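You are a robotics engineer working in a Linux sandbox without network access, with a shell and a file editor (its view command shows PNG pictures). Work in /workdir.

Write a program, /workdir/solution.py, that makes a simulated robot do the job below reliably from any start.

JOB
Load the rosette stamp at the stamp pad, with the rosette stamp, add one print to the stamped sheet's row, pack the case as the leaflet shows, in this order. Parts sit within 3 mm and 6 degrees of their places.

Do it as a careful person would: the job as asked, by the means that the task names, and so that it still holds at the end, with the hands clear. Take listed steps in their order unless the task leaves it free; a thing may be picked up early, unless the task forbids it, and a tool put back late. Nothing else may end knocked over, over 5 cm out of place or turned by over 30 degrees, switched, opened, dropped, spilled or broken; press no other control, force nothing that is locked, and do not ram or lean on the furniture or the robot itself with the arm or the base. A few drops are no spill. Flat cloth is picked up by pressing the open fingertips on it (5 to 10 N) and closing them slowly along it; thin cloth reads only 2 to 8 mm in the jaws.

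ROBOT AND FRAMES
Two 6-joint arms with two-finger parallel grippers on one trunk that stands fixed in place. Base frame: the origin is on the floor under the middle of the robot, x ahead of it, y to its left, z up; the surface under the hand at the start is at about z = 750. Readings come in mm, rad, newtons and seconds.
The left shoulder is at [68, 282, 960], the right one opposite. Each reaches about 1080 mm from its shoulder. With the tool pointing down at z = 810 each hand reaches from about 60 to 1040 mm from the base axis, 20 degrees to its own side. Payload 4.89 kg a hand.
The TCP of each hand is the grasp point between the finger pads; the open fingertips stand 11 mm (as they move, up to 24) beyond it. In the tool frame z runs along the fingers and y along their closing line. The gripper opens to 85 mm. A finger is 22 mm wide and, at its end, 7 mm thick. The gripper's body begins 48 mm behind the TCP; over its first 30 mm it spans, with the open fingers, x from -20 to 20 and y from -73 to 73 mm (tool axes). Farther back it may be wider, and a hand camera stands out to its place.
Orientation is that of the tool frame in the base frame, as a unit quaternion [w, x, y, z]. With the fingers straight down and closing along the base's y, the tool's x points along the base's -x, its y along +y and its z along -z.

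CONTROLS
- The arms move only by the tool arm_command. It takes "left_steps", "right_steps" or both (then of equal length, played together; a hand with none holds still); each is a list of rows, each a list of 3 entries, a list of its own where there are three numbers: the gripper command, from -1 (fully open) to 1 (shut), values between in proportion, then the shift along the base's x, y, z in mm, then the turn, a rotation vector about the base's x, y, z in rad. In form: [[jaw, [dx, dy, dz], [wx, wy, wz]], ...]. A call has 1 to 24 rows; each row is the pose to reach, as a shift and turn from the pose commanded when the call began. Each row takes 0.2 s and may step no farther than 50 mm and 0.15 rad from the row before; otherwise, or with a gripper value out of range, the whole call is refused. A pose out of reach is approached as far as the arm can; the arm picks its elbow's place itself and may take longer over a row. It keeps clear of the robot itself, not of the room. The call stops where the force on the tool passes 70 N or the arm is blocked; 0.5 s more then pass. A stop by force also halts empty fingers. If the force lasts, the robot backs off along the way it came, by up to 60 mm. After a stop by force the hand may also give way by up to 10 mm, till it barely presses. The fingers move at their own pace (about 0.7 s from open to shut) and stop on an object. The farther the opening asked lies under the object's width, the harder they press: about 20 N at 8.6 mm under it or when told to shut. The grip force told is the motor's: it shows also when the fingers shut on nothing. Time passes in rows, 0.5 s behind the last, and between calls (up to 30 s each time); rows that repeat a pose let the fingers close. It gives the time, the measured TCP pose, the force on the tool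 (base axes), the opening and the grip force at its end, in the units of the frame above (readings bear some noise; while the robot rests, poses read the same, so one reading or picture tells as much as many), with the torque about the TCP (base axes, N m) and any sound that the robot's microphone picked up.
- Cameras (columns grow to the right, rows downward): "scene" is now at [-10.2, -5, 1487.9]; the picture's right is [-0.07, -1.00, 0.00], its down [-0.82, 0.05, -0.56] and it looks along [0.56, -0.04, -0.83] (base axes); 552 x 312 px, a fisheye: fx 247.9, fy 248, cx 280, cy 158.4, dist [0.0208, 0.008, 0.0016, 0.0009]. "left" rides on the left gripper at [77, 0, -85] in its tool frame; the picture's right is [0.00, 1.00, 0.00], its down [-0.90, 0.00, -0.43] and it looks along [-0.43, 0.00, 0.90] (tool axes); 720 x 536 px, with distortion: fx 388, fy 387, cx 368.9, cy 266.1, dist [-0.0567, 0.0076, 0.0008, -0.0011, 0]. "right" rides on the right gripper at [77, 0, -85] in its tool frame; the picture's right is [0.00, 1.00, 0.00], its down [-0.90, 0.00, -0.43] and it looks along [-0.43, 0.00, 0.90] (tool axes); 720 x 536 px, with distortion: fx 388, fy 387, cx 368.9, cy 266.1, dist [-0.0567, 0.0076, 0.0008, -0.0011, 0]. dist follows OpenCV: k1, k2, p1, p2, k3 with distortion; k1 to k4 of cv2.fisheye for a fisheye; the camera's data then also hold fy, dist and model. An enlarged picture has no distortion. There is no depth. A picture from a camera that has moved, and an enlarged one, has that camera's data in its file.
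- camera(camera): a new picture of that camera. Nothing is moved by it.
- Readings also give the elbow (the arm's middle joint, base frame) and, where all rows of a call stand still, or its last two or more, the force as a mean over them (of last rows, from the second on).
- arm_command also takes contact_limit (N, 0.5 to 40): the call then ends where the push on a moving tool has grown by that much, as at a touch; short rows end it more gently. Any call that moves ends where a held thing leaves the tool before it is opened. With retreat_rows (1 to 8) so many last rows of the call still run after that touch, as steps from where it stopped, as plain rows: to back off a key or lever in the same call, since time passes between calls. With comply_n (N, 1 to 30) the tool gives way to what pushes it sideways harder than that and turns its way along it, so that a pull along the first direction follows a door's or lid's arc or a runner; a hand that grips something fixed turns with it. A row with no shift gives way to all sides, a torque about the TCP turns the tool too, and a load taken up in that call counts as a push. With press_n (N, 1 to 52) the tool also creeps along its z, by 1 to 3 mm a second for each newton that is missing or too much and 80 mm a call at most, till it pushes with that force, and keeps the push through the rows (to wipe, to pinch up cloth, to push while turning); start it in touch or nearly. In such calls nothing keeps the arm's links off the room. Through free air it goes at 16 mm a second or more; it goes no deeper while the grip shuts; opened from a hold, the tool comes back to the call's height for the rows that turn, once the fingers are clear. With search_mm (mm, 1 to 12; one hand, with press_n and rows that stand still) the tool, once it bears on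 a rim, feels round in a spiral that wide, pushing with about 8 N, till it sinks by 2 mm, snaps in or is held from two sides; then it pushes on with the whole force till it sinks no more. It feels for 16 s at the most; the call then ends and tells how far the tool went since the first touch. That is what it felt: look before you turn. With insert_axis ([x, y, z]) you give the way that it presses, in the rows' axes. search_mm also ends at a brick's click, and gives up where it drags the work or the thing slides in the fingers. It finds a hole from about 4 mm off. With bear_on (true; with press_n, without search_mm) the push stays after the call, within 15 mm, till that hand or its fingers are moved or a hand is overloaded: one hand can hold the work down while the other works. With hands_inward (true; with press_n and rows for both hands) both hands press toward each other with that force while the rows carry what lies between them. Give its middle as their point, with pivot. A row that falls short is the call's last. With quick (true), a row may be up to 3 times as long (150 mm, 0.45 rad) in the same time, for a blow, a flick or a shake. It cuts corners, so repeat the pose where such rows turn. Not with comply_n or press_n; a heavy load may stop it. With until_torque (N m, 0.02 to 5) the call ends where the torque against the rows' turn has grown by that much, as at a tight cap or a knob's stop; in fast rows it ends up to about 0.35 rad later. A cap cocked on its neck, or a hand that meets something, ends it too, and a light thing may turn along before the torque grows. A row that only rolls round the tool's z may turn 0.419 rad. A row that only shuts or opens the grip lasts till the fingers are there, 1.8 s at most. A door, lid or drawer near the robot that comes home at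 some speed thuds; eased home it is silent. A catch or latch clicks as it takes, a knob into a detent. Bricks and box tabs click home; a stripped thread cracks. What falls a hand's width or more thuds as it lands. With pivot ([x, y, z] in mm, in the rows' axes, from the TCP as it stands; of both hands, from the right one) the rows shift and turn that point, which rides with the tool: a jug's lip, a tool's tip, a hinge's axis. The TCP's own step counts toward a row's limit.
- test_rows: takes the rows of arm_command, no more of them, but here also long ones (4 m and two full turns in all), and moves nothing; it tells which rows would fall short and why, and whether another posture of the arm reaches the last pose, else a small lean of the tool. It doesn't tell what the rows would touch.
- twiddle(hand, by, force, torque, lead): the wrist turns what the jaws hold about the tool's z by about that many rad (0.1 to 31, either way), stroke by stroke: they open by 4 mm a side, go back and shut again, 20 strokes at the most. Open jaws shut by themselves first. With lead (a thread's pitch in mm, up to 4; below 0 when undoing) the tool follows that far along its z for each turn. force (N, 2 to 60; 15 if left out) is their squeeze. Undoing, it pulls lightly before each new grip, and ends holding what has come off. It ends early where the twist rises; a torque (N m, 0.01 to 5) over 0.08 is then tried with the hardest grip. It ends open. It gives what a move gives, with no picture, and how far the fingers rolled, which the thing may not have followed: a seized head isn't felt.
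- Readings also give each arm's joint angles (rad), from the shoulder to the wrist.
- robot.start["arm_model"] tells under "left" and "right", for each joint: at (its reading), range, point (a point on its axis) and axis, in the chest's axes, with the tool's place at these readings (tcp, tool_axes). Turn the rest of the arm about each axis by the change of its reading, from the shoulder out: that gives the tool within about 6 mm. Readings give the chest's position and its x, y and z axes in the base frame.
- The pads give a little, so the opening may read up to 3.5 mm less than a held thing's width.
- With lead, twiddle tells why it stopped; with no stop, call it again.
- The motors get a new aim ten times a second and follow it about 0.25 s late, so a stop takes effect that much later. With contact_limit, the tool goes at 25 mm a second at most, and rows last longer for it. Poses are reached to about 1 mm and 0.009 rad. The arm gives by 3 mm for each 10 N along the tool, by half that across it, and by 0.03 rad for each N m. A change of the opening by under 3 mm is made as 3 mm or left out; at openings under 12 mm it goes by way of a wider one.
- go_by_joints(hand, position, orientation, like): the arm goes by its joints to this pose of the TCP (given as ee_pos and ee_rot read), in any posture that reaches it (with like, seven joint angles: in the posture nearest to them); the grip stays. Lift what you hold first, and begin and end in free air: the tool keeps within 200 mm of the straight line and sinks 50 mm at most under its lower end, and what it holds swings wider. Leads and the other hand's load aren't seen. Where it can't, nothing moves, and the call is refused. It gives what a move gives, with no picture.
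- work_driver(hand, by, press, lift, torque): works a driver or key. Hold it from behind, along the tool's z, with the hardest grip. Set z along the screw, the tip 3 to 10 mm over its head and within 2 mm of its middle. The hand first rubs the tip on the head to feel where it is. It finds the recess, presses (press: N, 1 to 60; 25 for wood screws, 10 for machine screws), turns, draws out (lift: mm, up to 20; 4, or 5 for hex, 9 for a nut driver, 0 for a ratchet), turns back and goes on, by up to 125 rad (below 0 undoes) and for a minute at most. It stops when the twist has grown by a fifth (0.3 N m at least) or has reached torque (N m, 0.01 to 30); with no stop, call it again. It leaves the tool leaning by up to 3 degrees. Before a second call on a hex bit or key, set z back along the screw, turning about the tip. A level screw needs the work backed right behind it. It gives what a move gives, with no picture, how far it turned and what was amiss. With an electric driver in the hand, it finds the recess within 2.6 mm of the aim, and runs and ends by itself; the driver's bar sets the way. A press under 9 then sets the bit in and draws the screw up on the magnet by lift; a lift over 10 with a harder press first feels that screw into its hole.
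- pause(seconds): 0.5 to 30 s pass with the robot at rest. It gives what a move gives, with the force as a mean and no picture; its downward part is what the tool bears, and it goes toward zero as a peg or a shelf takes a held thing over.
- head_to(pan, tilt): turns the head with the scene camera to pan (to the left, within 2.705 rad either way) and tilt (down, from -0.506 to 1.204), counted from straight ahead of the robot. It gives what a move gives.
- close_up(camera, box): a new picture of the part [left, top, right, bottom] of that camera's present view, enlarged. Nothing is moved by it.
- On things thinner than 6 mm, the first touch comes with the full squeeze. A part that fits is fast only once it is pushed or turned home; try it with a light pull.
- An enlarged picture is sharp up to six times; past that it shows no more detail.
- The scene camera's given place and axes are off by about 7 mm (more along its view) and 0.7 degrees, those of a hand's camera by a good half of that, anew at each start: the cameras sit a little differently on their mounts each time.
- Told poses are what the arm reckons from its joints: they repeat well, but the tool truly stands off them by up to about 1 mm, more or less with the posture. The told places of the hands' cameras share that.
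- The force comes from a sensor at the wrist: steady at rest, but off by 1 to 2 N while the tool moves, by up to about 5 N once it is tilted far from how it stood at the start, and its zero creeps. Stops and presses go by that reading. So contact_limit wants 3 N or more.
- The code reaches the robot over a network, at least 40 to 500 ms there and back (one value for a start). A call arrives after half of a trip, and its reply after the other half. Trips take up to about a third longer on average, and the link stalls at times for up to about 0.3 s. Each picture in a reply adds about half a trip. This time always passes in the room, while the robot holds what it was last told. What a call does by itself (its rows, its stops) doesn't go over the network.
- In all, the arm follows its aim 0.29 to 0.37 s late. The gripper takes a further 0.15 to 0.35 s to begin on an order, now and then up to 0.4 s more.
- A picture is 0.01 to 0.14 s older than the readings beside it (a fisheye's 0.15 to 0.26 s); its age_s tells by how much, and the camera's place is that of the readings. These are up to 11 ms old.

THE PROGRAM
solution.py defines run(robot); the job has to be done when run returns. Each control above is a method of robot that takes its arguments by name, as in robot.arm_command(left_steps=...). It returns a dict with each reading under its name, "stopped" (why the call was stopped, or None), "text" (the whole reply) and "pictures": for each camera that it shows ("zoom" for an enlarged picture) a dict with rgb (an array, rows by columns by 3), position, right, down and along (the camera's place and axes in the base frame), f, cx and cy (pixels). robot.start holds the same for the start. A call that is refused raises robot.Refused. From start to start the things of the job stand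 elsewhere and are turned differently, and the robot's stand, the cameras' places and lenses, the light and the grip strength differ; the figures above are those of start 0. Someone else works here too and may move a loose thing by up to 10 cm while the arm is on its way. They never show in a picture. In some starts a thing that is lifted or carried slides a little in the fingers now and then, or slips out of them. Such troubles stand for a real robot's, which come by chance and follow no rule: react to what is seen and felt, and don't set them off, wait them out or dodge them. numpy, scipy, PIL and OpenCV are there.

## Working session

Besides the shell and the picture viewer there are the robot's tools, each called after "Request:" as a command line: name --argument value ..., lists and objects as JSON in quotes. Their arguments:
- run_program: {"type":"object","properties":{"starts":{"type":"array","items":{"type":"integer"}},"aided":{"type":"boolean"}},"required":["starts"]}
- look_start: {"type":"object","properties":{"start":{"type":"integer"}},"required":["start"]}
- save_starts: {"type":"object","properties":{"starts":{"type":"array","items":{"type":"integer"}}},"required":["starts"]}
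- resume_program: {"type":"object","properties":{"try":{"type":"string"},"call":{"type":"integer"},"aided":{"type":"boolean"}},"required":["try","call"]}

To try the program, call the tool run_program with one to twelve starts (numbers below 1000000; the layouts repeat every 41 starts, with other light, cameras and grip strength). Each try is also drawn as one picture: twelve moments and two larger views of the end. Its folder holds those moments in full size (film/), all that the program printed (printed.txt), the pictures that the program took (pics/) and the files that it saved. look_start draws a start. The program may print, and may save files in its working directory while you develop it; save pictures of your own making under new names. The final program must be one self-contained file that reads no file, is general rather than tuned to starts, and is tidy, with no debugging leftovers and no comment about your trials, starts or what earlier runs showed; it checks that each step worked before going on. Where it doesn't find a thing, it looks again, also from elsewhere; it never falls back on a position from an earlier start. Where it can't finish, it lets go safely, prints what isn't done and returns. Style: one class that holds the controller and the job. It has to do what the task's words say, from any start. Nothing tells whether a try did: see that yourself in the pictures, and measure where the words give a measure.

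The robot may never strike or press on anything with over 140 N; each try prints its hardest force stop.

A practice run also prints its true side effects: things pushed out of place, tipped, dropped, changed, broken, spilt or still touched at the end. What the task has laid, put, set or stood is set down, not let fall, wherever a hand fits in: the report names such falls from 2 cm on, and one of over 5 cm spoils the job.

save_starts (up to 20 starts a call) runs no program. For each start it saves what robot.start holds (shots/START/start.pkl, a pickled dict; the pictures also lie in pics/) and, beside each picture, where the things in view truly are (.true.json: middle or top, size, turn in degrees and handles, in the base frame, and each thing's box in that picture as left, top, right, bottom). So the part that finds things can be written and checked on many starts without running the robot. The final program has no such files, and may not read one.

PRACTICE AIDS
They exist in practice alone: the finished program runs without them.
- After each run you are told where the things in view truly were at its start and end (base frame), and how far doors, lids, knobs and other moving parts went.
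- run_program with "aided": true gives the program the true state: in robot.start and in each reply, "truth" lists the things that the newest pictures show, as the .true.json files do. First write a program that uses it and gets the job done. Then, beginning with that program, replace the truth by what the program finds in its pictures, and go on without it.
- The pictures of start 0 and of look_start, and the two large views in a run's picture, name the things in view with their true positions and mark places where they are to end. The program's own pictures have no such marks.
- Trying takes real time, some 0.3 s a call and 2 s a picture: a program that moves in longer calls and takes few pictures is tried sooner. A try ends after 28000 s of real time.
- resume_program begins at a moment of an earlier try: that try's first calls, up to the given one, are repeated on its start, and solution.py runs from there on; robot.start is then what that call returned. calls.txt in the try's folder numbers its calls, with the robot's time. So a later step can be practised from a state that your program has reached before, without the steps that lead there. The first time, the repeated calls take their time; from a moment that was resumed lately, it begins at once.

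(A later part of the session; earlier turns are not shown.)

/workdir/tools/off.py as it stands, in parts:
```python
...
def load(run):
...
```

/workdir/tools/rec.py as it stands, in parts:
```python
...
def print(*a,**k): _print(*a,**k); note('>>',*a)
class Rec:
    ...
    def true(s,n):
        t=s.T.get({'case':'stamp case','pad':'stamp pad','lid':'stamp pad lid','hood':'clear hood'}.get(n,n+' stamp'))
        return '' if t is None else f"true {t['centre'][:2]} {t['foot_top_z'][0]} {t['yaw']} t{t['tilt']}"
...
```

```bash
cd /workdir && cat src/e_finding.py
```

```text
    # ------------------------------------------------------------ finding things

    def note(self, name, where):
        """Record a thing's pose; what is packed goes along with the case."""
        for other in self.packed if name == "case" else ():
            self.at[other] = where @ inverse(self.at["case"]) @ self.at[other]
        self.at[name] = where

    def footings(self, name, where):
        """The heights at which a thing may stand at a place."""
        if name in PLACES and clearance(level(where[None, :2, 3], DESK + 2), [(SHAPES["case"], self.at["case"])]) < 0:
            return [DESK + PLACES[name][2, 3], DESK + DECK]
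        return [DESK + 2, DESK] if name == "lid" else [DESK]

    def measure(self, view, name, guess, reach):
        """A thing's pose near a guess, level on its footing unless the picture says otherwise, and its fit."""
        fits = [(*self.fit(view, name, levelled(guess, z), STANDING, reach), z) for z in self.footings(name, guess)]
        where, quality, _ = max(fits, key=lambda found: found[1] - 0.1 * abs(found[0][2, 3] - found[2]))
        if quality < GOOD_FIT[name] + 0.2 and name not in ("case", "sheet"):
            askew, gain = self.fit(view, name, where, ASKEW, reach)
            if gain > quality + (0.2 if name == "hood" else 0.1):
                return askew, gain
        return where, quality

    def measure_stamp(self, view, name, guess, radius):
        """A stamp's pose, if it shows within a radius of a guess: its label tells its place, its outline its tilt."""
        def outline_fit(label):
            return self.fit(view, name, label @ inverse(TOP), TIPPED, 2.0, label)

        for label in label_places(view, guess @ TOP, radius):
            where, quality = None, 0.5
            for axis in [(0, 0), *polar([0.2] * 6)]:
                start = label @ offset([0, 0, 0, *axis, 0])
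                tipped, share = outline_fit(fit_shape(view, PLAIN_RING, start, SHIFTED, (1.0, 0.7, 0.5))[0])
                if share > quality + 0.05:
                    where, quality = tipped, share
                if quality > 0.93:
                    break
            if where is not None:
                score, label = read_emblem(view, fit_shape(view, PLAIN_RING, where @ TOP, SHIFTED, (0.7, 0.5))[0], name)
                if score > 0.85:
                    exact = fit_shape(view, LABELS[name], label, SHIFTED + TIPPED, (0.4, 0.3, 0.2))[0]
                    return outline_fit(pose(*(exact - label)[:3, 3]) @ label)[0]
        return None

    def standing_stamp(self, view, name, guess, radius):
        """Measure a stamp that is not held and record its pose; false if it does not show near the guess."""
        where = self.measure_stamp(view, name, guess, radius)
        if where is not None:
            top = where @ TOP
            self.note(name, where if tilt(where) > 0.1 else levelled(top, top[2, 3] - STAMP_HEIGHT))
        return where is not None

    def still_there(self, view, name):
        """Measure a thing anew near its known pose; false if it is no longer there."""
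        known = self.at[name]
        if name in WELLS:
            return self.standing_stamp(view, name, known, 4)
        if tilt(known) < 0.03:
            known = levelled(known, min(self.footings(name, known), key=lambda z: abs(z - known[2, 3])))
        where, quality = self.fit(view, name, known, STANDING, 2.5)
        if quality > GOOD_FIT[name] and apart(where, known) < 4:
            self.note(name, where)
            return True
        return False

    def confirm(self, hand, name):
        """Look at a thing from where the hand is; false if it is no longer where it was."""
        return self.still_there(self.look_at(hand, name, self.at[name]), name)

    def search(self, hand, name):
        """Yield guesses at a thing's pose, each with its picture: round where it was last seen, round its
        part of the desk, and on all sides of that. No place is offered more than twice."""
        points = [self.at[name][:2, 3]] if name in self.at else []
        points += list(np.array([(0, 0), (0, 200), (-200, 0), (0, -200)]) + ZONES[name])
        offered = []
        for number, (x, y) in enumerate(points):
            point = np.array([x, y, DESK])
            self.face(hand, point, OVERVIEW, 0.6 * (number % 2))
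            view = self.look(hand)
            for guess in self.guesses(view, name, point):
                if sum(apart(guess, other) < 25 for other in offered) < 2:
                    offered.append(guess)
                    yield view, guess

    def glimpse(self, hand, name):
        """Get a big thing's rough pose, for which the camera need not be calibrated."""
        for view, guess in self.search(hand, name):
            where, quality = self.fit(view, name, guess, ROUGHLY, 8)
            if quality > 0.6:
                return self.note(name, where)
        raise Setback(f"the {name} is nowhere to be seen")

    def find(self, hand, name):
        """Look for a thing, from elsewhere too, until its pose is known; gives the picture that shows it."""
        examine = self.examine_stamp if name in COLOURS else self.examine
        known = [(None, self.at[name])] if name in self.at else []
        for (_, guess), turn in zip(chain(known, self.search(hand, name)), cycle((0.0, -0.5, 0.5))):
            view = examine(hand, name, guess, turn)
            if view:
                return view
        raise Setback(f"the {name} is nowhere to be seen")

    def guesses(self, view, name, point):
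        """The likeliest poses of a thing in a wide picture of what lies round a point."""
        if name in COLOURS:
            places = colour_places(view, COLOURS[name], point, 260)
            places.sort(key=lambda where: clearance(raised(where, 6)[None, :3, 3], self.others(name)) < 6)
        elif name == "hood":
            knobs = colour_places(view, WOOD, point, 260, height=50)[:3]
            places = [where for knob in knobs for where in sketch_places(view, SHAPES[name], knob[:3, 3], 3)[:1]]
        else:
            places = sketch_places(view, SHAPES[name], point, 200)
        return [where for where in places if not self.on_leaflet(view, where)][:3]

    def on_leaflet(self, view, where):
        """Whether what shows at a place is part of the leaflet's pictures, or lies behind it."""
        if "leaflet" not in self.at:
            return False
        eye, point = transform(inverse(self.at["leaflet"]), [view.camera[:3, 3], raised(where, 14)[:3, 3]])
        return point[1] > 130 or pierces(SHAPES["leaflet"].parts[0], eye, point[None], 0.0)[0]

    def examine(self, hand, name, guess, turn):
        """Measure a box-like thing from close by; gives the picture if it is near the guess."""
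        middle = np.r_[guess[:2, 3], DESK + 10]
        across = wrap(heading(guess) + np.pi / 2 - posture(hand, hand_pose(*middle))[0], np.pi)
        distance = OVERVIEW if name == "sheet" else 150 + 0.8 * SHAPES[name].radius
        self.face(hand, middle, distance, np.clip(across, -0.8, 0.8) + turn, -0.26 if name == "hood" else -0.1)
        view = self.look_at(hand, name, guess)
        starts = [guess]
        if name in ("pad", "lid"):
            starts.append(guess @ pose(y=-6 * (name == "lid"), yaw=np.pi))
            if name in self.at:
                starts = [max(starts, key=lambda start: np.cos(heading(start) - heading(self.at[name])))]
        where, quality = max((self.measure(view, name, start, 7) for start in starts), key=lambda found: found[1])
        if quality > GOOD_FIT[name]:
            self.note(name, where)
            return view
        return None

    def examine_stamp(self, hand, name, guess, turn):
        """Measure and read the stamp near a guess from close by; gives the picture if it is the one asked for."""
        self.face(hand, np.r_[guess[:2, 3], DESK + 4], 185, turn)
        view = self.look_at(hand, name, levelled(guess, DESK + 4))
        twins = sorted((other for other in WELLS if COLOURS[other] == COLOURS[name]), key=lambda other: other != name)
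        for height, twin in product((4, 19, 34), twins):
            if self.standing_stamp(view, twin, levelled(guess, DESK + height), 20):
                return view if twin == name else None
        return None

    def note_stamps(self, hand, names):
        """Note roughly where some stamps stand, so that the fingers keep clear of them."""
        point = np.r_[ZONES[names[0]], DESK]
        self.face(hand, point, OVERVIEW)
        view = self.look(hand)
        for name in names:
            for where in self.guesses(view, name, point)[:1]:
                self.at[name] = where

    def free_spot(self, hand, radius):
        """The middle of a bare patch of desk in front of the sheet, where both hands reach."""
        wanted = transform(self.at["sheet"], [-30, -235, 0])
        self.face(hand, wanted, 340)
        grain = 4.0
        image, shown = rectify(self.look(hand), pose(*wanted), 240, grain)
        contrast = tones(image) - np.median(tones(image)[shown], axis=0)
        bare = shown & (contrast[..., 0] < 0.55) & (np.linalg.norm(contrast[..., 1:], axis=-1) < 0.3)
        bare = cv2.copyMakeBorder(cv2.medianBlur(bare.astype(np.uint8), 3)[1:-1, 1:-1], *[1] * 4, cv2.BORDER_CONSTANT)
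        room = cv2.distanceTransform(bare, cv2.DIST_L2, 5) * grain
        spots = np.argwhere(room > radius)[:, ::-1] * grain - 240 + wanted[:2]
        for x, y in sorted(spots, key=lambda spot: np.linalg.norm(spot - wanted[:2])):
            if clearance(level(circle(radius - 20, x, y), DESK + 5), self.others(None)) >= 20:
                return pose(x, y, DESK)
        raise Setback("there is no free spot on the desk")

    def prints(self, hand, place):
        """The middles of the prints that show near a place on the sheet, in the sheet's frame."""
        centre, grain = self.at["sheet"] @ place, 0.5
        image, shown = rectify(self.look_close(hand, centre[:3, 3], 58), centre, 75, grain)
        outline = transform(inverse(place), level(rectangle(207, 294), 0))[:, :2]
        paper = shown & (painted([([outline], 1)], 75, grain, 0) > 0.99)
        if not paper.any():
            return []
        ink = tones(image)[..., 2]
        ink = np.where(paper, ink - np.median(ink[paper]), 0)
        pattern = painted([([circle(PRINT)], 1), ([circle(0.65 * PRINT)], 0.3)], PRINT + 3, grain, 0)
        score = match(ink, pattern, np.ones_like(pattern), [0.0])[0]
        score[cv2.matchTemplate(ink, (pattern - pattern.mean()) / pattern.var() / pattern.size, cv2.TM_CCORR) < 0.02] = 0
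        return [transform(place, [*(cells * grain), 0])[:2] for value, cells, _ in peaks(score, 8, 30) if value > 0.5]
```

```bash
cd /workdir && cat src/f_handling.py
```

```text
    # ------------------------------------------------------------ handling things

    def obstacles(self, name, later=False):
        """What the hand and a thing have to keep clear of, now or once the earlier parts are packed."""
        things = [(SHAPES[other], where) for other, where in self.at.items() if other not in (name, "sheet")]
        if later and name in WELLS:
            things += [(SHAPES["lid"], self.at["case"] @ PLACES["lid"])]
        return things + [(TABLE, np.eye(4))]

    def strain(self, hand, tool, opening, obstacles):
        """How awkward a tool pose is; infinite if the arm cannot take it or the hand hits something."""
        _, stretch, roll = posture(hand, tool)
        stretch = max(stretch, posture(hand, raised(tool, 50))[1])
        if stretch > FULL_STRETCH or abs(roll) > WRIST_ROLL:
            return np.inf
        room = clearance(transform(tool, hand_points(opening)), obstacles)
        if room < 0.5:
            return np.inf
        return max(0.0, stretch - EASY_STRETCH) / 12 + max(0.0, 5 - room) / 3 + 0.15 * roll ** 2

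    def best_place(self, hand, name, grip, base, places, later=False):
        """Of the places on a base, the least awkward one for a grip, with its strain."""
        opening, obstacles = SHAPES[name].width + 9, self.obstacles(name, later)
        frame = self.at[base] if base else np.eye(4)
        return min(((self.strain(hand, frame @ place @ grip, opening, obstacles), place) for place in places),
                   key=lambda option: option[0])

    def distrust(self, hand, tool):
        """A cost for a hand that has missed a grip at this place before, the more so in this very pose."""
        return sum(1 + 2 * (np.trace(tool[:3, :3].T @ missed[:3, :3]) > 2.7)
                   for other, missed in self.misses if other == hand and apart(tool, missed) < 15)

    def choose_grip(self, hands, name, stations):
        """The least awkward hand and grip for taking a thing and bringing it to each station, a (base, places) pair."""
        best, choice = np.inf, None
        for grip, hand in product(sorted(SHAPES[name].grips, key=lambda grip: grip[2, 2]), hands):
            cost = 4 * (np.pi - tilt(grip)) + self.resting[hand] + self.distrust(hand, self.at[name] @ grip)
            for base, places in [(name, [np.eye(4)])] + stations:
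                if cost < best:
                    cost += self.best_place(hand, name, grip, base, places, later=base == "case")[0]
            if cost < best:
                best, choice = cost, (hand, grip)
        return choice

    def pick(self, hand, name, grip):
        model = SHAPES[name]
        self.jaws[hand] = model.width + 9
        self.travel(hand, raised(self.at[name] @ grip, 50))
        if not self.confirm(hand, name):
            raise Setback(f"the {name} has been moved")
        target = self.at[name] @ grip
        blocked = self.feel(hand, raised(target, 25), target, stride=5, limit=7)
        if not blocked:
            self.set_jaws(hand, 0.0)
        if blocked or abs(self.opening(hand) - model.width) > 3.5:
            self.misses.append((hand, target))
            self.set_jaws(hand, model.width + 9)
            self.move(hand, raised(self.tool(hand), 50))
            raise Setback(f"the fingers did not {'get down to' if blocked else 'close on'} the {name}")
        origin = self.at.pop(name)
        self.held[hand] = Record(name=name, model=model, origin=origin, pose=inverse(self.tool(hand)) @ origin)
        self.packed.discard(name)
        lifted = self.tool(hand)
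        self.move(hand, raised(lifted, 8), raised(lifted, 16), raised(lifted, 34), stride=6)

    def carry(self, hand, where):
        """Bring the held thing over a pose, as low as is safe on the way."""
        load = self.held[hand]
        target = where @ inverse(load.pose)
        points = np.vstack([hand_points(round(load.model.width)), transform(load.pose, load.model.skin)])
        obstacles = self.obstacles(load.name)
        for height in (42, 52, 68, 90):
            ends = [raised(end, DESK + height - (end @ load.pose)[2, 3]) for end in (self.tool(hand), target)]
            if all(clearance(transform(step, points), obstacles) > 7 for step in self.line(hand, *ends, 12.0)):
                break
        self.travel(hand, raised(target, DESK + 42 - where[2, 3]), ends[1][2, 3])

    def inspect_hold(self, hand):
        """Measure how the held thing sits in the fingers: by its label if that can be read, else by its outline."""
        load, tool = self.held[hand], self.tool(hand)
        guess, stamp = tool @ load.pose, load.name in WELLS
        view = self.look_at(hand, load.name, guess)
        readings = (self.measure_stamp(view, load.name, raised(guess, -slide), 12) for slide in (0, 4, 8) if stamp)
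        where = next((reading for reading in readings if reading is not None), None)
        if where is None:
            twists = (0, -0.08, 0.08, -0.16, 0.16) if load.name == "hood" else (0,)
            fits = [self.fit(view, load.name, guess @ pose(yaw=twist), spread, reach, tool @ pose(z=15))
                    for twist in twists for spread, reach in ((IN_JAWS, 1.5), (2 * IN_JAWS, 4), (2 * IN_JAWS, 8))]
            where, quality = max(fits, key=lambda found: found[1])
            if quality < (0.85 if stamp else 0.55):
                self.put_back(hand)
                raise Setback(f"the {load.name} cannot be made out in the fingers")
        load.pose = inverse(tool) @ where

    def hover(self, hand, base, places):
        """Hold the thing over a place on a base; gives the tool pose at which it would stand there."""
        load = self.held[hand]
        for _ in range(TRIES):
            strain, place = self.best_place(hand, load.name, inverse(load.pose), base, places)
            if strain == np.inf:
                self.put_back(hand)
                raise Setback(f"the {load.name} cannot be brought to its place in this grip")
            self.carry(hand, self.at[base] @ place if base else place)
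            if base is None:
                load.origin = place
            if base is None or self.confirm(hand, base):
                self.inspect_hold(hand)
                return (self.at[base] @ place if base else place) @ inverse(load.pose)
            self.find(hand, base)
        raise Setback(f"the {base} does not stay where it was seen")

    def put(self, hand, base, places):
        """Set the held thing down at one of the places on a base. A stamp is let go just short of touching,
        so that it leaves no mark; anything else once it is felt to stand there. A thing that catches on a
        rim is tried a little to each side."""
        load = self.held[hand]
        entry, end = (7, 1.0) if load.name in WELLS else (13, -2.5)
        for aside in ([], polar([0.9] * 4), polar([1.3] * 6)):
            seat = self.hover(hand, base, places)
            self.move(hand, raised(seat, entry + 12), raised(seat, entry + 1), stride=6)
            for x, y in [(0, 0), *aside]:
                aim = pose(x, y) @ seat
                self.feel(hand, raised(aim, entry), raised(aim, end), stride=1.05, limit=4)
                if self.tool(hand)[2, 3] - seat[2, 3] < 2.7:
                    return self.let_go(hand)
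                self.move(hand, raised(aim, entry + 1), stride=3)
        self.put_back(hand)
        raise Setback(f"the {load.name} does not go into its place")

    def put_back(self, hand):
        """Set the held thing down by feel where it was taken from, or on the free spot it was brought to."""
        load = self.held[hand]
        self.carry(hand, load.origin)
        self.feel(hand, raised(load.origin, -8) @ inverse(load.pose), stride=2, limit=4)
        self.let_go(hand)

    def let_go(self, hand):
        load, self.held[hand] = self.held[hand], None
        self.at[load.name] = self.tool(hand) @ load.pose
        self.set_jaws(hand, load.model.width + 9)
        tool = self.tool(hand)
        self.move(hand, raised(tool, 10), raised(tool, 25), raised(tool, 60), stride=12)

    def press(self, hand, seat, force=10.0):
        """Press straight down for a moment, from over the tool pose at which the touch is expected."""
        self.move(hand, raised(seat, 14), raised(seat, 3), stride=6)
        unloaded, reached = self.lift_force(hand), 0.0
        self.feel(hand, raised(seat, -1.5), stride=1.0, limit=force)
        for _ in range(6):
            reached = self.lift_force(hand) - unloaded
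            if reached > force - 1 or abs(self.tool(hand)[2, 3] - seat[2, 3]) > 2.8:
                break
            self.move(hand, raised(self.tool(hand), -min(GIVE * (force - reached), 2.5)), stride=1.0)
        self.play(hand, [self.tool(hand)] * 3)
        miss = abs(self.tool(hand)[2, 3] - seat[2, 3])
        self.move(hand, raised(self.tool(hand), 12), raised(self.tool(hand), 36), stride=4)
        if reached < 0.7 * force or miss > 2.8:
            raise Setback("the stamp could not be pressed down")
```

```bash
cd /workdir && cat src/g_job.py; cat tools/dev.py; cat tools/all.py; cat tools/off.py; cat tools/vw.py
```

```text
    # ------------------------------------------------------------ the job

    def nearer_hand(self, name):
        """The free hand that is better placed for looking at a thing."""
        place = self.at[name][:2, 3] if name in self.at else ZONES[name]
        return min((hand for hand in SIDE if not self.held[hand]),
                   key=lambda hand: np.linalg.norm(place - SHOULDER[:2] * [1, SIDE[hand]]) + 100 * self.resting[hand])

    def holder(self, name):
        return next((hand for hand, load in self.held.items() if load and load.name == name), None)

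    def take(self, name, stations, relay=True):
        """Have a thing in a grip that suits the stations, by way of a free spot if need be; gives the hand."""
        if not self.holder(name):
            self.find(self.nearer_hand(name), name)
            choice = self.choose_grip([hand for hand in SIDE if not self.held[hand]], name, stations)
            if choice:
                self.pick(choice[0], name, choice[1])
            elif relay:
                self.set_aside(name)
                return self.take(name, stations, relay=False)
            else:
                raise Setback(f"there is no way to take the {name}")
        return self.holder(name)

    def set_aside(self, name):
        """Move a thing to a free spot of the desk, turned about as it will lie in the case."""
        spot = self.free_spot(self.holder(name) or self.nearer_hand(name), max(SHAPES[name].radius, 35) + 25)
        places = [spot @ pose(yaw=heading(self.at["case"]) + turn) for turn in (0, -0.6, 0.6, -1.2, 1.2)]
        hand = self.take(name, [(None, places)], relay=False)
        if name == "lid" and "pad" not in self.at:
            self.note("pad", self.held[hand].origin @ inverse(LID_ON_PAD))
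        self.put(hand, None, places)

    def plan_print(self):
        """Find the sheet and its row of prints, and work out where the next one belongs."""
        view = self.find("left", "sheet")
        if abs(wrap(heading(self.at["sheet"]) + np.pi / 2)) > np.pi / 2:
            self.note("sheet", self.at["sheet"] @ pose(yaw=np.pi))
        starts = [self.at["sheet"] @ pose(x, y) for x, y in product(range(-30, 130, 30), (175, 195, 215))]
        self.note("leaflet", max((self.fit(view, "leaflet", start, 4 * STANDING, 20) for start in starts),
                                 key=lambda found: found[1])[0])
        for x, y in product((-50, 50), (120, -120, 0)):
            self.face("left", transform(self.at["sheet"], [x, y, 0]), 220)
            if not self.confirm("left", "sheet"):
                raise Setback("the sheet has been moved")
            row = np.array(self.prints("left", pose(x, y)))
            if len(row) > 1:
                axis, place = np.argmax(np.ptp(row, axis=0)), row.mean(axis=0)
                pitch = np.ptp(row[:, axis]) / (len(row) - 1)
                place[axis] -= np.sign(place[axis]) * pitch * (len(row) + 1) / 2
                self.print_place = pose(*place)
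                return
        raise Setback("the sheet shows no row of prints")

    def paper(self, height=0.0):
        """The places on the sheet for the stamp that is to print."""
        return "sheet", [self.print_place @ pose(z=height, yaw=turn) for turn in turns(12)]

    def load_stamp(self):
        hand = self.take("rosette", [self.paper()])
        self.press(hand, self.hover(hand, "pad", [pose(0, -1, FELT, turn) for turn in turns(12)]))

    def press_print(self):
        """Stand the stamp on the sheet and press on its top. Unlike a held stamp it then lies quite flat,
        and does not push the paper aside."""
        hand = self.take("rosette", [self.paper()])
        footing = np.clip(self.held[hand].origin[2, 3] - self.at["sheet"][2, 3], 0, 1.5)
        self.put(hand, *self.paper(footing + PAPER_GAP))
        if not (self.confirm(hand, "sheet") and self.confirm(hand, "rosette")):
            self.find(hand, "sheet")
            self.find(hand, "rosette")
        stamp = self.at["rosette"]
        if apart(stamp, self.at["sheet"] @ self.print_place) > 1.8 or tilt(stamp) > 0.05:
            raise Setback("the stamp does not stand in the row")
        tops = [levelled(stamp, DESK) @ pose(yaw=turn) @ pinch(0, 11 * np.cos(lean), STAMP_HEIGHT, 0, lean)
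                for lean in (0.25, 0.4, 0.55) for turn in turns(24)]
        top = min(tops, key=lambda tool: self.strain(hand, tool, 0, self.obstacles("rosette")) - 4 * tilt(tool))
        self.jaws[hand] = 0.0
        self.move(hand, raised(self.tool(hand), 10), raised(top, 45))
        self.pressed = True
        self.press(hand, top)

    def print_shows(self):
        """Lift the stamp off the sheet and look for the new print."""
        hand = self.take("rosette", [])
        self.face(hand, (self.at["sheet"] @ self.print_place)[:3, 3], 200)
        if not self.confirm(hand, "sheet"):
            self.find(hand, "sheet")
            raise Setback("the sheet has been moved")
        return any(np.linalg.norm(middle - self.print_place[:2, 3]) < 8 for middle in self.prints(hand, self.print_place))

    def make_print(self):
        """Load the rosette stamp and print with it; a press is repeated only if it has left no print."""
        if not (self.pressed and self.persist(self.print_shows)):
            self.persist(self.load_stamp)
            self.press_print()
            if not self.persist(self.print_shows):
                raise Setback("the stamp has left no print")

    def station(self, name):
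        """The places in the case at which a part is right; the lid goes between the pad and the bay's walls."""
        place = PLACES[name]
        if name == "lid":
            place = inverse(self.at["case"]) @ self.at["pad"] @ LID_ON_PAD
            place = pose(BAY + 0.6 * (place[0, 3] - BAY), place[1, 3], PLACES["lid"][2, 3], heading(place))
        return "case", [place @ pose(yaw=turn) for turn in turns(FOLDS[name])]

    def in_place(self, name):
        error = inverse(self.at["case"] @ self.station(name)[1][0]) @ self.at[name]
        return (np.linalg.norm(error[:2, 3]) < (1.3 if name == "pad" else 2.0) and abs(error[2, 3]) < 3.0
                and tilt(error) < 0.05 and abs(wrap(heading(error), 2 * np.pi / FOLDS[name])) < 0.06)

    def pack(self, name):
        hand = self.take(name, [self.station(name)])
        self.put(hand, *self.station(name))
        self.still_there(self.find(hand, name), "case")
        if not self.in_place(name):
            raise Setback(f"the {name} does not sit right")
        self.packed.add(name)

    def check_contents(self):
        """See that all parts are still in their places, and pack again any that is not."""
        self.find("right", "case")
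        for name in [name for name in PLACES if name not in ("pad", "hood")]:
            if not (name in self.packed and self.confirm("right", name) and self.in_place(name)):
                self.packed.discard(name)
                self.find(self.nearer_hand(name), name)
                if self.in_place(name):
                    self.packed.add(name)
                else:
                    self.persist(self.pack, name)

    def persist(self, step, *arguments):
        """Try a step again after a setback; each step carries on from how things then are."""
        for tries_left in reversed(range(TRIES)):
            try:
                return step(*arguments)
            except Setback as setback:
                if not tries_left:
                    raise
                print(f"Trying again: {setback}.")

    def steps(self):
        def packing(*names):
            return [(f"pack the {name}", self.pack, name) for name in names]

        return [("find the case", self.calibrate, "right"),
                ("find the hood", self.find, "right", "hood"),
                ("calibrate the left camera", self.calibrate, "left"),
                ("find the row of prints", self.plan_print),
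                ("find the rosette", self.find, "left", "rosette"),
                ("find the star", self.find, "left", "star"),
                ("take the lid off the pad", self.set_aside, "lid"),
                ("bring the pad within reach of both hands", self.set_aside, "pad"),
                ("load the rosette stamp and add the print", self.make_print),
                ("free both hands for packing", self.set_aside, "rosette"),
                *packing("pad", "lid", "rosette", "star"),
                ("find the stamps in the tray", self.note_stamps, "right", list(COLOURS)[2:]),
                *packing("heart", "sun", "moon", "flower", "arrow"),
                ("check the case's contents", self.check_contents),
                *packing("hood")]

    def withdraw(self):
        """Set down whatever is held and take both hands clear."""
        for hand in sorted(SIDE, key=self.resting.get):
            with suppress(Setback, self.robot.Refused):
                if self.held[hand]:
                    self.persist(self.put_back, hand)
                self.persist(self.rest, hand)

    def work(self):
        steps = self.steps()
        try:
            for _, *step in steps[self.steps_done:]:
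                self.persist(*step)
                self.steps_done += 1
            print("The print is made and the case is packed.")
        except (Setback, self.robot.Refused) as trouble:
            print(f"Stopped: {trouble}.")
            print("Not done: " + "; ".join(title for title, *_ in steps[self.steps_done:]) + ".")
        self.withdraw()


def run(robot):
    StampJob(robot).work()
# dev.py [run call [patch]] : build the traced program, optionally resuming with the snapshot after that call
import sys,glob,pickle,os,py_compile
a=sys.argv[1:]; blob=None; patch='{}'
if a:
    log,X=pickle.load(open(f'/workdir/runs/{a[0]}/log.pkl','rb')); blob=X[int(a[1])+1]; patch=a[2] if len(a)>2 else '{}'
s=''.join(open(f).read() for f in sorted(glob.glob('/workdir/src/*.py'))+['/workdir/tools/rec.py'])
s+=f"RESUME={blob!r}\nPATCH={patch}\nMAXGUESS={os.environ.get('G',3)}\nMAXSET={os.environ.get('S',3)}\n"+open('/workdir/tools/'+os.environ.get('TAIL','all.py')).read()
open('/workdir/solution.py','w').write(s); py_compile.compile('/workdir/solution.py',doraise=True)
class Abort(Exception): pass
def run(robot):
    if RESUME:
        robot.start['pictures']={h:robot.camera(camera=h)['pictures'][h] for h in SIDE}
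    R,j=traced(robot); t0=time.time()
    if RESUME:
        restore(j,RESUME); vars(j).update(PATCH)
    n=[0]; f=j.search
    def search(h,name):
        for k,x in enumerate(f(h,name)):
            if k>=MAXGUESS: raise Abort('search')
            yield x
    j.search=search; init=Setback.__init__
    def count(s,*a):
        init(s,*a); n[0]+=1; note(f'#{len(R.log)-1} SETBACK',*a)
        if n[0]>MAXSET: raise Abort('setbacks')
    Setback.__init__=count
    try: j.work()
    except Exception: traceback.print_exc(limit=-3,file=__import__('sys').stdout)
    finally: R.save(); print('real',round(time.time()-t0),'cpu',round(time.process_time()),'pictures',sum(x[0] in('camera','close_up') for x in R.log),round(sum(x[2].get('real',0) for x in R.log if x[0] in('camera','close_up'))))
# offline helpers: load the built program's namespace and the views of a log
import sys,pickle,glob,types,numpy as np,cv2,os
src=''.join(open(f).read() for f in sorted(glob.glob('/workdir/src/*.py')))
exec(src,globals())
np.set_printoptions(precision=2,suppress=True,linewidth=200)
def brief(T): return f"[{T[0,3]:.2f} {T[1,3]:.2f} {T[2,3]:.2f} | {np.degrees(heading(T)):.1f} t{np.degrees(tilt(T)):.1f}]"
FULL={'case':'stamp case','pad':'stamp pad','lid':'stamp pad lid','hood':'clear hood','sheet':'stamped sheet'}
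def true(reply,n):
    for t in reply.get('truth') or []:
        if t['name']==FULL.get(n,n+' stamp'): return pose(t['centre'][0],t['centre'][1],t['foot_top_z'][0],np.radians(t['yaw']))
def dec(r):
    r=dict(r); r['pictures']={k:{**p,'rgb':cv2.imdecode(p['rgb'],1)} for k,p in r.get('pictures',{}).items()}; return r
def load(run):
    log,extra=pickle.load(open(f'/workdir/runs/{run}/log.pkl','rb'))
    j=StampJob(types.SimpleNamespace(start=dec(log[0][2])))
    if isinstance(extra,dict) and "left" in extra: j.optics={h:np.r_[T[:3,3],Rotation.from_matrix(T[:3,:3]).as_rotvec(),0] for h,T in extra.items()}
    V={}
    for k,(n,a,r) in enumerate(log):
        j.state.update(r)
        if n in('camera','close_up') and a['camera'] in SIDE:
            def mk(r=r,a=a,st=dict(j.state),n=n,k=k):
                if k in extra: restore(j,extra[k])
                j.state=dict(st); v=j.as_view(a['camera'],dec(r)['pictures']['zoom' if n=='close_up' else a['camera']]); v.hand=a['camera']; v.reply=r; return v
            V[k]=mk
    return j,log,V,extra
def show(v,gain=None):
    g=gain or 255/np.percentile(v.rgb,99.5)
    return np.ascontiguousarray((255*np.clip(v.rgb*g/255,0,1)**0.8).astype(np.uint8))
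def dots(im,px,c=(0,255,0),r=1):
    for p in px: cv2.circle(im,(int(p[0]*16),int(p[1]*16)),int(r*16),c,-1,cv2.LINE_AA,4)
def overlay(v,name,T,screens=(),im=None,c=(0,255,0)):
    im=show(v) if im is None else im
    p,_,_=model_edges(v,SHAPES[name],T,screens); dots(im,project(v,transform(T,p)),c); return im
def sheet(ims,cols,w,out):
    ims=[cv2.resize(i,(w,int(i.shape[0]*w/i.shape[1])),interpolation=cv2.INTER_AREA) for i in ims]
    h=max(i.shape[0] for i in ims); M=np.zeros((h*-(-len(ims)//cols),w*cols,3),np.uint8)
    for k,i in enumerate(ims): M[(k//cols)*h:(k//cols)*h+i.shape[0],(k%cols)*w:(k%cols+1)*w]=i
    cv2.imwrite(out,M[...,::-1])
from scipy.spatial import cKDTree
from scipy.optimize import least_squares
def dimfit(views,make,p0,sig,T0,free=(1,1,1,0,0,1),scopes=(2,1.2,0.8,0.6),screens=(),perview=0.25):
    """joint fit of dims, one pose, and a small camera shift per view"""
    names=list(p0); n=len(names); fr=np.array(free,float)*[3,3,3,.03,.03,.03]
    x=np.zeros(n+6+3*len(views)); S=np.r_[[sig.get(k,1.0) for k in names],fr,np.full(3*len(views),perview)]
    def un(x):
        y=x*S; m=make(**{k:p0[k]+y[i] for i,k in enumerate(names)}); T=T0@offset(y[n:n+6])
        return m,[pose(*y[n+6+3*i:n+9+3*i])@T for i in range(len(views))],T
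    for sc in scopes:
        m,Ts,_=un(x); E=[seen_edges(v,m,T,screens,sc) for v,T in zip(views,Ts)]
        def res(x):
            m,Ts,_=un(x); m.spacing*=0.7; out=[]
            for v,T,e in zip(views,Ts,E):
                p,d,_=model_edges(v,m,T,()); px=project(v,transform(T,p)); t=project(v,transform(T,p+0.1*d))-px; t/=np.linalg.norm(t,axis=1,keepdims=True); nn=np.c_[t[:,1],-t[:,0]]
                _,i=cKDTree(np.c_[px,nn*3*e.scale]).query(np.c_[e.found,e.inward*3*e.scale])
                out.append(np.sum((px[i]-e.found)*nn[i],1)/e.scale*e.weight)
            return np.concatenate(out)
        for it in range(3):
            r=res(x); J=np.array([(res(x+0.05*(np.arange(len(x))==k))-r)/0.05 if S[k] else 0*r for k in range(len(x))]).T
            J=np.clip(J,-8*S,8*S) if False else J
            w=1/(1+(r/(sc/3))**2)**2/0.5**2
            x=x-np.linalg.solve(J.T@(J*w[:,None])+np.eye(len(x)),J.T@(w*r)+x)
    m,Ts,T=un(x); y=x*S
    print({k:round(p0[k]+y[i],2) for i,k in enumerate(names)},brief(T),'med',np.median(np.abs(res(x))).round(3)); print(y[n+6:].reshape(-1,3).T)
    return m,Ts
def ov(v,m,T):
    im=show(v); p,_,_=model_edges(v,m,T,()); dots(im,project(v,transform(T,p)),(255,0,0)); return im
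def restore(j,blob):
    d=pickle.loads(blob); d['held']={h:l and Record(name=l[0],model=SHAPES[l[0]],pose=l[1],origin=l[2] if len(l)>2 else None) for h,l in d['held'].items()}; vars(j).update(d)
def fmt(x):
    if isinstance(x,np.ndarray) and x.shape==(4,4): return brief(x)
    if isinstance(x,(float,np.floating)): return f'{x:.2f}'
    if isinstance(x,(tuple,list)): return '('+' '.join(fmt(y) for y in x)+')'
    return str(x)
# vw.py run cols width call[:name[,name]] ...  -> /tmp/m.png (overlay of the believed poses after the picture)
import sys; sys.path.insert(0,'/workdir/tools')
from off import *
j,log,V,X=load(sys.argv[1]); ims=[]
for a in sys.argv[4:]:
    k,*n=a.split(':'); k=int(k); v=V[k](); im=show(v)
    if k+1 in X: restore(j,X[k+1])
    for m in (n[0].split(',') if n else []):
        l=j.held[v.hand]; T=v.tool@l.pose if l and l.name==m else j.at.get(m)
        if T is not None: overlay(v,m,T,j.others(m),im)
    cv2.putText(im,str(k),(5,25),0,0.9,(255,255,0),2); ims.append(im)
sheet(ims,int(sys.argv[2]),int(sys.argv[3]),'/tmp/m.png')
```

```bash
cd /workdir && grep -n -i "note_stamps\|#18[5-9]\|#24[2-6]\|#25[2-4]\|#26[0-5]" runs/023_start17/trace.txt | head -40; sed -n '186,190p;243,268p' runs/023_start17/calls.txt | cut -c1-120; cat tools/rec.py
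```

```text
78:#189 t392 exam heart True [921.3 -70.5 755.5 | -59.0 t0.0] 0.98 true [923.0, -72.0] 754.0 -59.0 t0
79:#189 t392 grip heart ('right', [120.0, -14.0, -0.0], [3.0, -5.0, 37.0])
108:#243 t500 exam flower False guess [697.5 -499.5 750.0 | 0.0 t0.0] 0 true [881.0, -76.0] 754.0 -59.0 t0
115:#263 t538 exam flower False guess [774.0 -278.5 750.0 | 0.0 t0.0] 0 true [881.0, -76.0] 754.0 -59.0 t0
116:#265 t542 exam flower True [879.8 -75.4 755.5 | 13.0 t0.0] 1.00 true [881.0, -76.0] 754.0 -59.0 t0
117:#265 t542 grip flower ('right', [30.0, -0.0, 0.0], [-0.0, -0.0, 35.0])
186 389.0 s arm_command
187 389.1 s camera
188 392.4 s arm_command
189 392.6 s close_up
190 397.3 s arm_command
243 500.5 s close_up
244 503.1 s arm_command
245 503.3 s camera
246 506.1 s arm_command
247 506.3 s close_up
248 509.3 s arm_command
249 509.5 s close_up
250 513.5 s arm_command
251 513.7 s close_up
252 516.9 s arm_command
253 517.1 s camera
254 521.1 s arm_command
255 521.3 s close_up
256 525.7 s arm_command
257 525.9 s close_up
258 529.9 s arm_command
259 530.1 s close_up
260 534.1 s arm_command
261 534.3 s camera
262 537.7 s arm_command
263 537.9 s close_up
264 542.1 s arm_command
265 542.3 s close_up
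266 545.0 s arm_command
267 545.2 s close_up
268 548.9 s arm_command


# ======== practice only ========
import pickle, time, traceback
np.set_printoptions(precision=2,suppress=True,linewidth=200)
TRACE=open('trace.txt','w'); _print=print
def note(*a,**k): _print(*a,file=TRACE,flush=True)
def print(*a,**k): _print(*a,**k); note('>>',*a)
class Rec:
    def __init__(s,robot):
        s.r=robot; s.start=robot.start; s.Refused=robot.Refused; s.log=[('start',{},s.strip(robot.start))]; s.T={}; s.tr(robot.start); s.snaps={}; s.job=None
    def strip(s,r):
        r=dict(r); r['pictures']={k:{a:(b if a!='rgb' else cv2.imencode('.png',b,[cv2.IMWRITE_PNG_COMPRESSION,1])[1]) for a,b in p.items()} for k,p in r.get('pictures',{}).items()}; return r
    def tr(s,r):
        for t in r.get('truth') or []: s.T[t['name']]=t
    def __getattr__(s,n):
        def f(**k):
            s.snaps[len(s.log)]=snap(s.job)
            t0=time.time(); r=getattr(s.r,n)(**k); r['real']=time.time()-t0; s.log.append((n,k,s.strip(r))); s.tr(r)
            if r.get('stopped') and 'as much as was asked' not in r['stopped']: note(f'   #{len(s.log)-1} STOP',r['stopped'])
            if 'heard' in r.get('text','') or 'sound' in r.get('text',''): note(f'   #{len(s.log)-1} SOUND',[l for l in r['text'].split('\n') if 'heard' in l or 'sound' in l])
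            return r
        return f
    def save(s): pickle.dump((s.log,s.snaps),open('log.pkl','wb'))
    def true(s,n):
        t=s.T.get({'case':'stamp case','pad':'stamp pad','lid':'stamp pad lid','hood':'clear hood'}.get(n,n+' stamp'))
        return '' if t is None else f"true {t['centre'][:2]} {t['foot_top_z'][0]} {t['yaw']} t{t['tilt']}"
def snap(j):
    d={k:v for k,v in vars(j).items() if k not in('robot','state','lens','held') and not callable(v)}
    d['held']={h:l and (l.name,l.pose.copy(),l.origin) for h,l in j.held.items()}
    return pickle.dumps(d)
def restore(j,blob):
    d=pickle.loads(blob); d['held']={h:l and Record(name=l[0],model=SHAPES[l[0]],pose=l[1],origin=l[2] if len(l)>2 else None) for h,l in d['held'].items()}; vars(j).update(d)
def brief(T): return f"[{T[0,3]:.1f} {T[1,3]:.1f} {T[2,3]:.1f} | {np.degrees(heading(T)):.1f} t{np.degrees(tilt(T)):.1f}]"
def fmt(x):
    if isinstance(x,np.ndarray) and x.shape==(4,4): return brief(x)
    if isinstance(x,(float,np.floating)): return f'{x:.2f}'
    if isinstance(x,(tuple,list)): return '('+' '.join(fmt(y) for y in x)+')'
    return str(x)
def traced(robot):
    R=Rec(robot); j=StampJob(R); R.job=j
    def say(*a): note(f"#{len(R.log)-1} t{j.state['time']:.0f}",*a,flush=True)
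    def hook(n,after):
        f=getattr(j,n)
        def g(*a,**k):
            r=f(*a,**k); after(r,*a,**k); return r
        setattr(j,n,g)
    last={}
    def onfit(r,v,n,*a):
        if last.get((n,'v')) is not v or r[1]>last[n][1]: last[n]=r
        last[n,'v']=v
    hook('fit',onfit)
    hook('calibrate',lambda r,h:say('calib',h,j.optics[h][:3],j.optics[h][3:]*1000,brief(j.at['case'])))
    for m in('examine','examine_stamp'): hook(m,lambda r,h,n,g,t:say('exam',n,bool(r),brief(j.at[n]) if r else 'guess '+brief(g),fmt(last.get(n,[0,0])[1]),R.true(n)))
    hook('still_there',lambda r,v,n:say(' still',n,r,brief(j.at[n]),fmt(last.get(n,[0,0])[1]),R.true(n)))
    hook('choose_grip',lambda r,h,n,s:say('grip',n,r and (r[0],np.degrees(Rotation.from_matrix((r[1]@DOWNWARD)[:3,:3]).as_euler('ZYX')).round().tolist(),r[1][:3,3].round().tolist())))
    hook('prints',lambda r,h,p:say('prints',fmt(r)))
    hook('free_spot',lambda r,*a:say('spot',fmt(r)))
    f0=j.inspect_hold
    def ih(h):
        l=j.held[h]; p=l.pose.copy(); f0(h); d=l.pose@inverse(p); say(' hold',l.name,(l.pose[:3,3]-p[:3,3]),np.degrees(Rotation.from_matrix(d[:3,:3]).as_rotvec()),fmt(last.get(l.name,[0,0])[1]),j.opening(h),R.true(l.name))
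    j.inspect_hold=ih
    def onhover(r,h,*a): last['seat']=r
    hook('hover',onhover)
    def onfeel(r,h,*w,**k):
        if j.held[h]: say(' feel',r,j.tool(h)[:3,3]-last['seat'][:3,3],np.array(j.state[h+'_ft_force']))
    hook('feel',onfeel)
    def onplace(r,n):
        f=FOLDS[n]; e=inverse(j.at['case']@j.station(n)[1][0])@j.at[n]; say('PLACED',n,r,e[:3,3],fmt(np.degrees(wrap(heading(e),2*np.pi/f))),fmt(np.degrees(tilt(e))))
    hook('in_place',onplace)
    hook('press',lambda r,h,*a:say('pressed',[round(x[2][h+'_ft_force'][2],1) for x in R.log[-7:] if x[0]=='arm_command']))
    return R,j
```

```bash
cd /workdir && python3 tools/vw.py 023_start17 2 640 187 245 253 261
```

```text
(no output)
```

View /tmp/m.png

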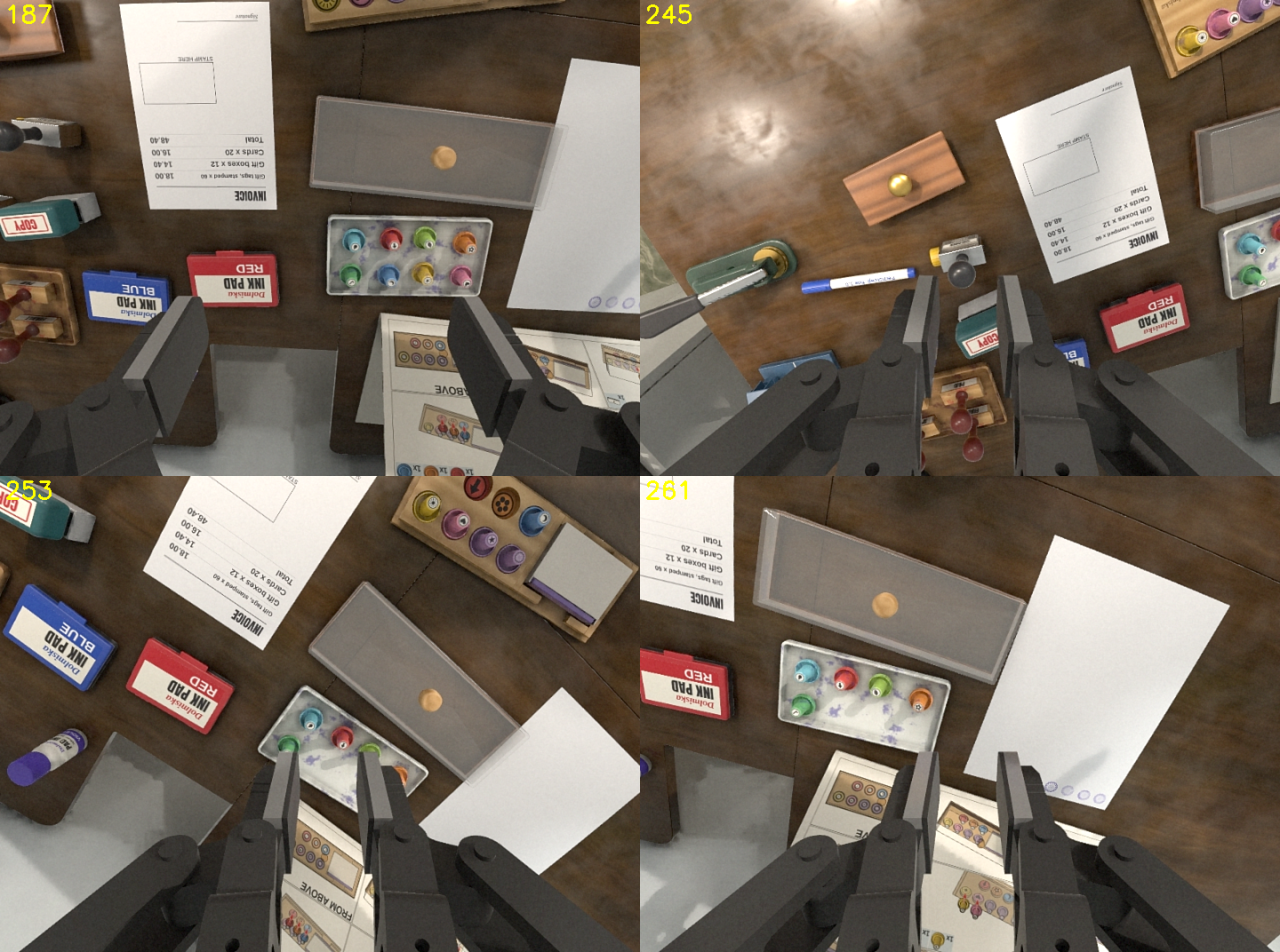

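```bash
cd /workdir && cat > /tmp/lay.py <<'E'
import json,glob,numpy as np,collections
D=collections.defaultdict(list)
for s in range(41):
    T={}
    for f in glob.glob(f'shots/{s}/pics/*.true.json'):
        d=json.load(open(f)); d=d if isinstance(d,list) else d.get('things',d)
        for t in d: T[t['name']]=t
    if s==0: print(list(T.values())[0])
    if 'stamped sheet' not in T: print(s,'nosheet',list(T)[:5]); continue
    c=np.array(T['stamped sheet']['centre'][:2])
    for n,t in T.items(): D[n].append([*(np.array(t['centre'][:2])-c),t['foot_top_z'][1],*t['centre'][:2]])
for n,v in sorted(D.items(),key=lambda kv:-np.mean(np.array(kv[1])[:,1])):
    v=np.array(v); print(f'{n:28s} n{len(v):2d} dx {v[:,0].min():5.0f}..{v[:,0].max():5.0f} dy {v[:,1].min():5.0f}..{v[:,1].max():5.0f} top {v[:,2].max():4.0f}  x {v[:,3].min():5.0f}..{v[:,3].max():5.0f} y {v[:,4].min():5.0f}..{v[:,4].max():5.0f}')
E
python3 /tmp/lay.py
```

```text
{'name': 'rosette stamp', 'centre': [869.0, 141.0, 763.0], 'size': [27.0, 27.0, 27.0], 'yaw': -109.0, 'tilt': 0, 'foot_top_z': [750.0, 777.0], 'box': [215, 311, 237, 330]}Traceback (most recent call last):
  File "/tmp/lay.py", line 11, in <module>
    for n,t in T.items(): D[n].append([*(np.array(t['centre'][:2])-c),t['foot_top_z'][1],*t['centre'][:2]])
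                                                                      ~^^^^^^^^^^^^^^
KeyError: 'foot_top_z'
```

```bash
cd /workdir && sed -i "s/t\['foot_top_z'\]\[1\]/t.get('foot_top_z',[0,t['centre'][2]])[1]/" /tmp/lay.py && python3 /tmp/lay.py
```

```text
{'name': 'rosette stamp', 'centre': [869.0, 141.0, 763.0], 'size': [27.0, 27.0, 27.0], 'yaw': -109.0, 'tilt': 0, 'foot_top_z': [750.0, 777.0], 'box': [215, 311, 237, 330]}
stamp pad lid                n41 dx   -11..  154 dy   224..  323 top  765  x   711..  960 y   140..  417
stamp pad                    n39 dx   -10..  155 dy   224..  324 top  764  x   712..  961 y   141..  418
star stamp                   n41 dx  -145..   94 dy   130..  231 top  777  x   564..  914 y    50..  311
rosette stamp                n41 dx     4..  142 dy   124..  229 top  777  x   676..  964 y    44..  293
stamped sheet                n41 dx     0..    0 dy     0..    0 top  750  x   672..  822 y   -91..  110
heart stamp                  n40 dx    86..  108 dy  -206.. -140 top  781  x   766..  930 y  -294..  -58
flower stamp                 n41 dx    44..   66 dy  -209.. -142 top  781  x   724..  888 y  -299..  -59
sun stamp                    n41 dx    88..  106 dy  -252.. -186 top  781  x   762..  927 y  -341.. -104
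leaf stamp                   n39 dx    44..   61 dy  -257.. -190 top  781  x   718..  882 y  -347.. -106
picture stamp tray           n26 dx    69..   87 dy  -273.. -211 top  762  x   743..  907 y  -363.. -125
clear hood                   n41 dx   -81..  -29 dy  -272.. -236 top  806  x   613..  792 y  -358.. -127
stamp case                   n41 dx  -227.. -157 dy  -280.. -227 top  763  x   445..  658 y  -371.. -118
moon stamp                   n41 dx    89..  109 dy  -293.. -228 top  781  x   762..  929 y  -382.. -146
arrow stamp                  n41 dx    43..   63 dy  -296.. -229 top  781  x   717..  883 y  -386.. -144
tick stamp                   n19 dx    86..  109 dy  -339.. -273 top  781  x   758..  926 y  -391.. -192
drop stamp                   n39 dx    41..   66 dy  -339.. -272 top  781  x   714..  887 y  -429.. -188
invoice                      n32 dx   -67..  -67 dy  -485.. -484 top  750  x   605..  755 y  -575.. -375
phrase stamp                 n 2 dx   -42..  -42 dy  -644.. -644 top  835  x   780..  780 y  -685.. -535
phrase stamp wheel           n 1 dx   -42..  -42 dy  -648.. -648 top  762  x   780..  780 y  -539.. -539
rocker blotter               n 1 dx  -142.. -142 dy  -674.. -674 top  805  x   680..  680 y  -565.. -565
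seal press die               n 1 dx  -102.. -102 dy  -866.. -866 top  770  x   720..  720 y  -757.. -757
seal press lever             n 1 dx  -102.. -102 dy  -922.. -922 top  832  x   720..  720 y  -813.. -813
```

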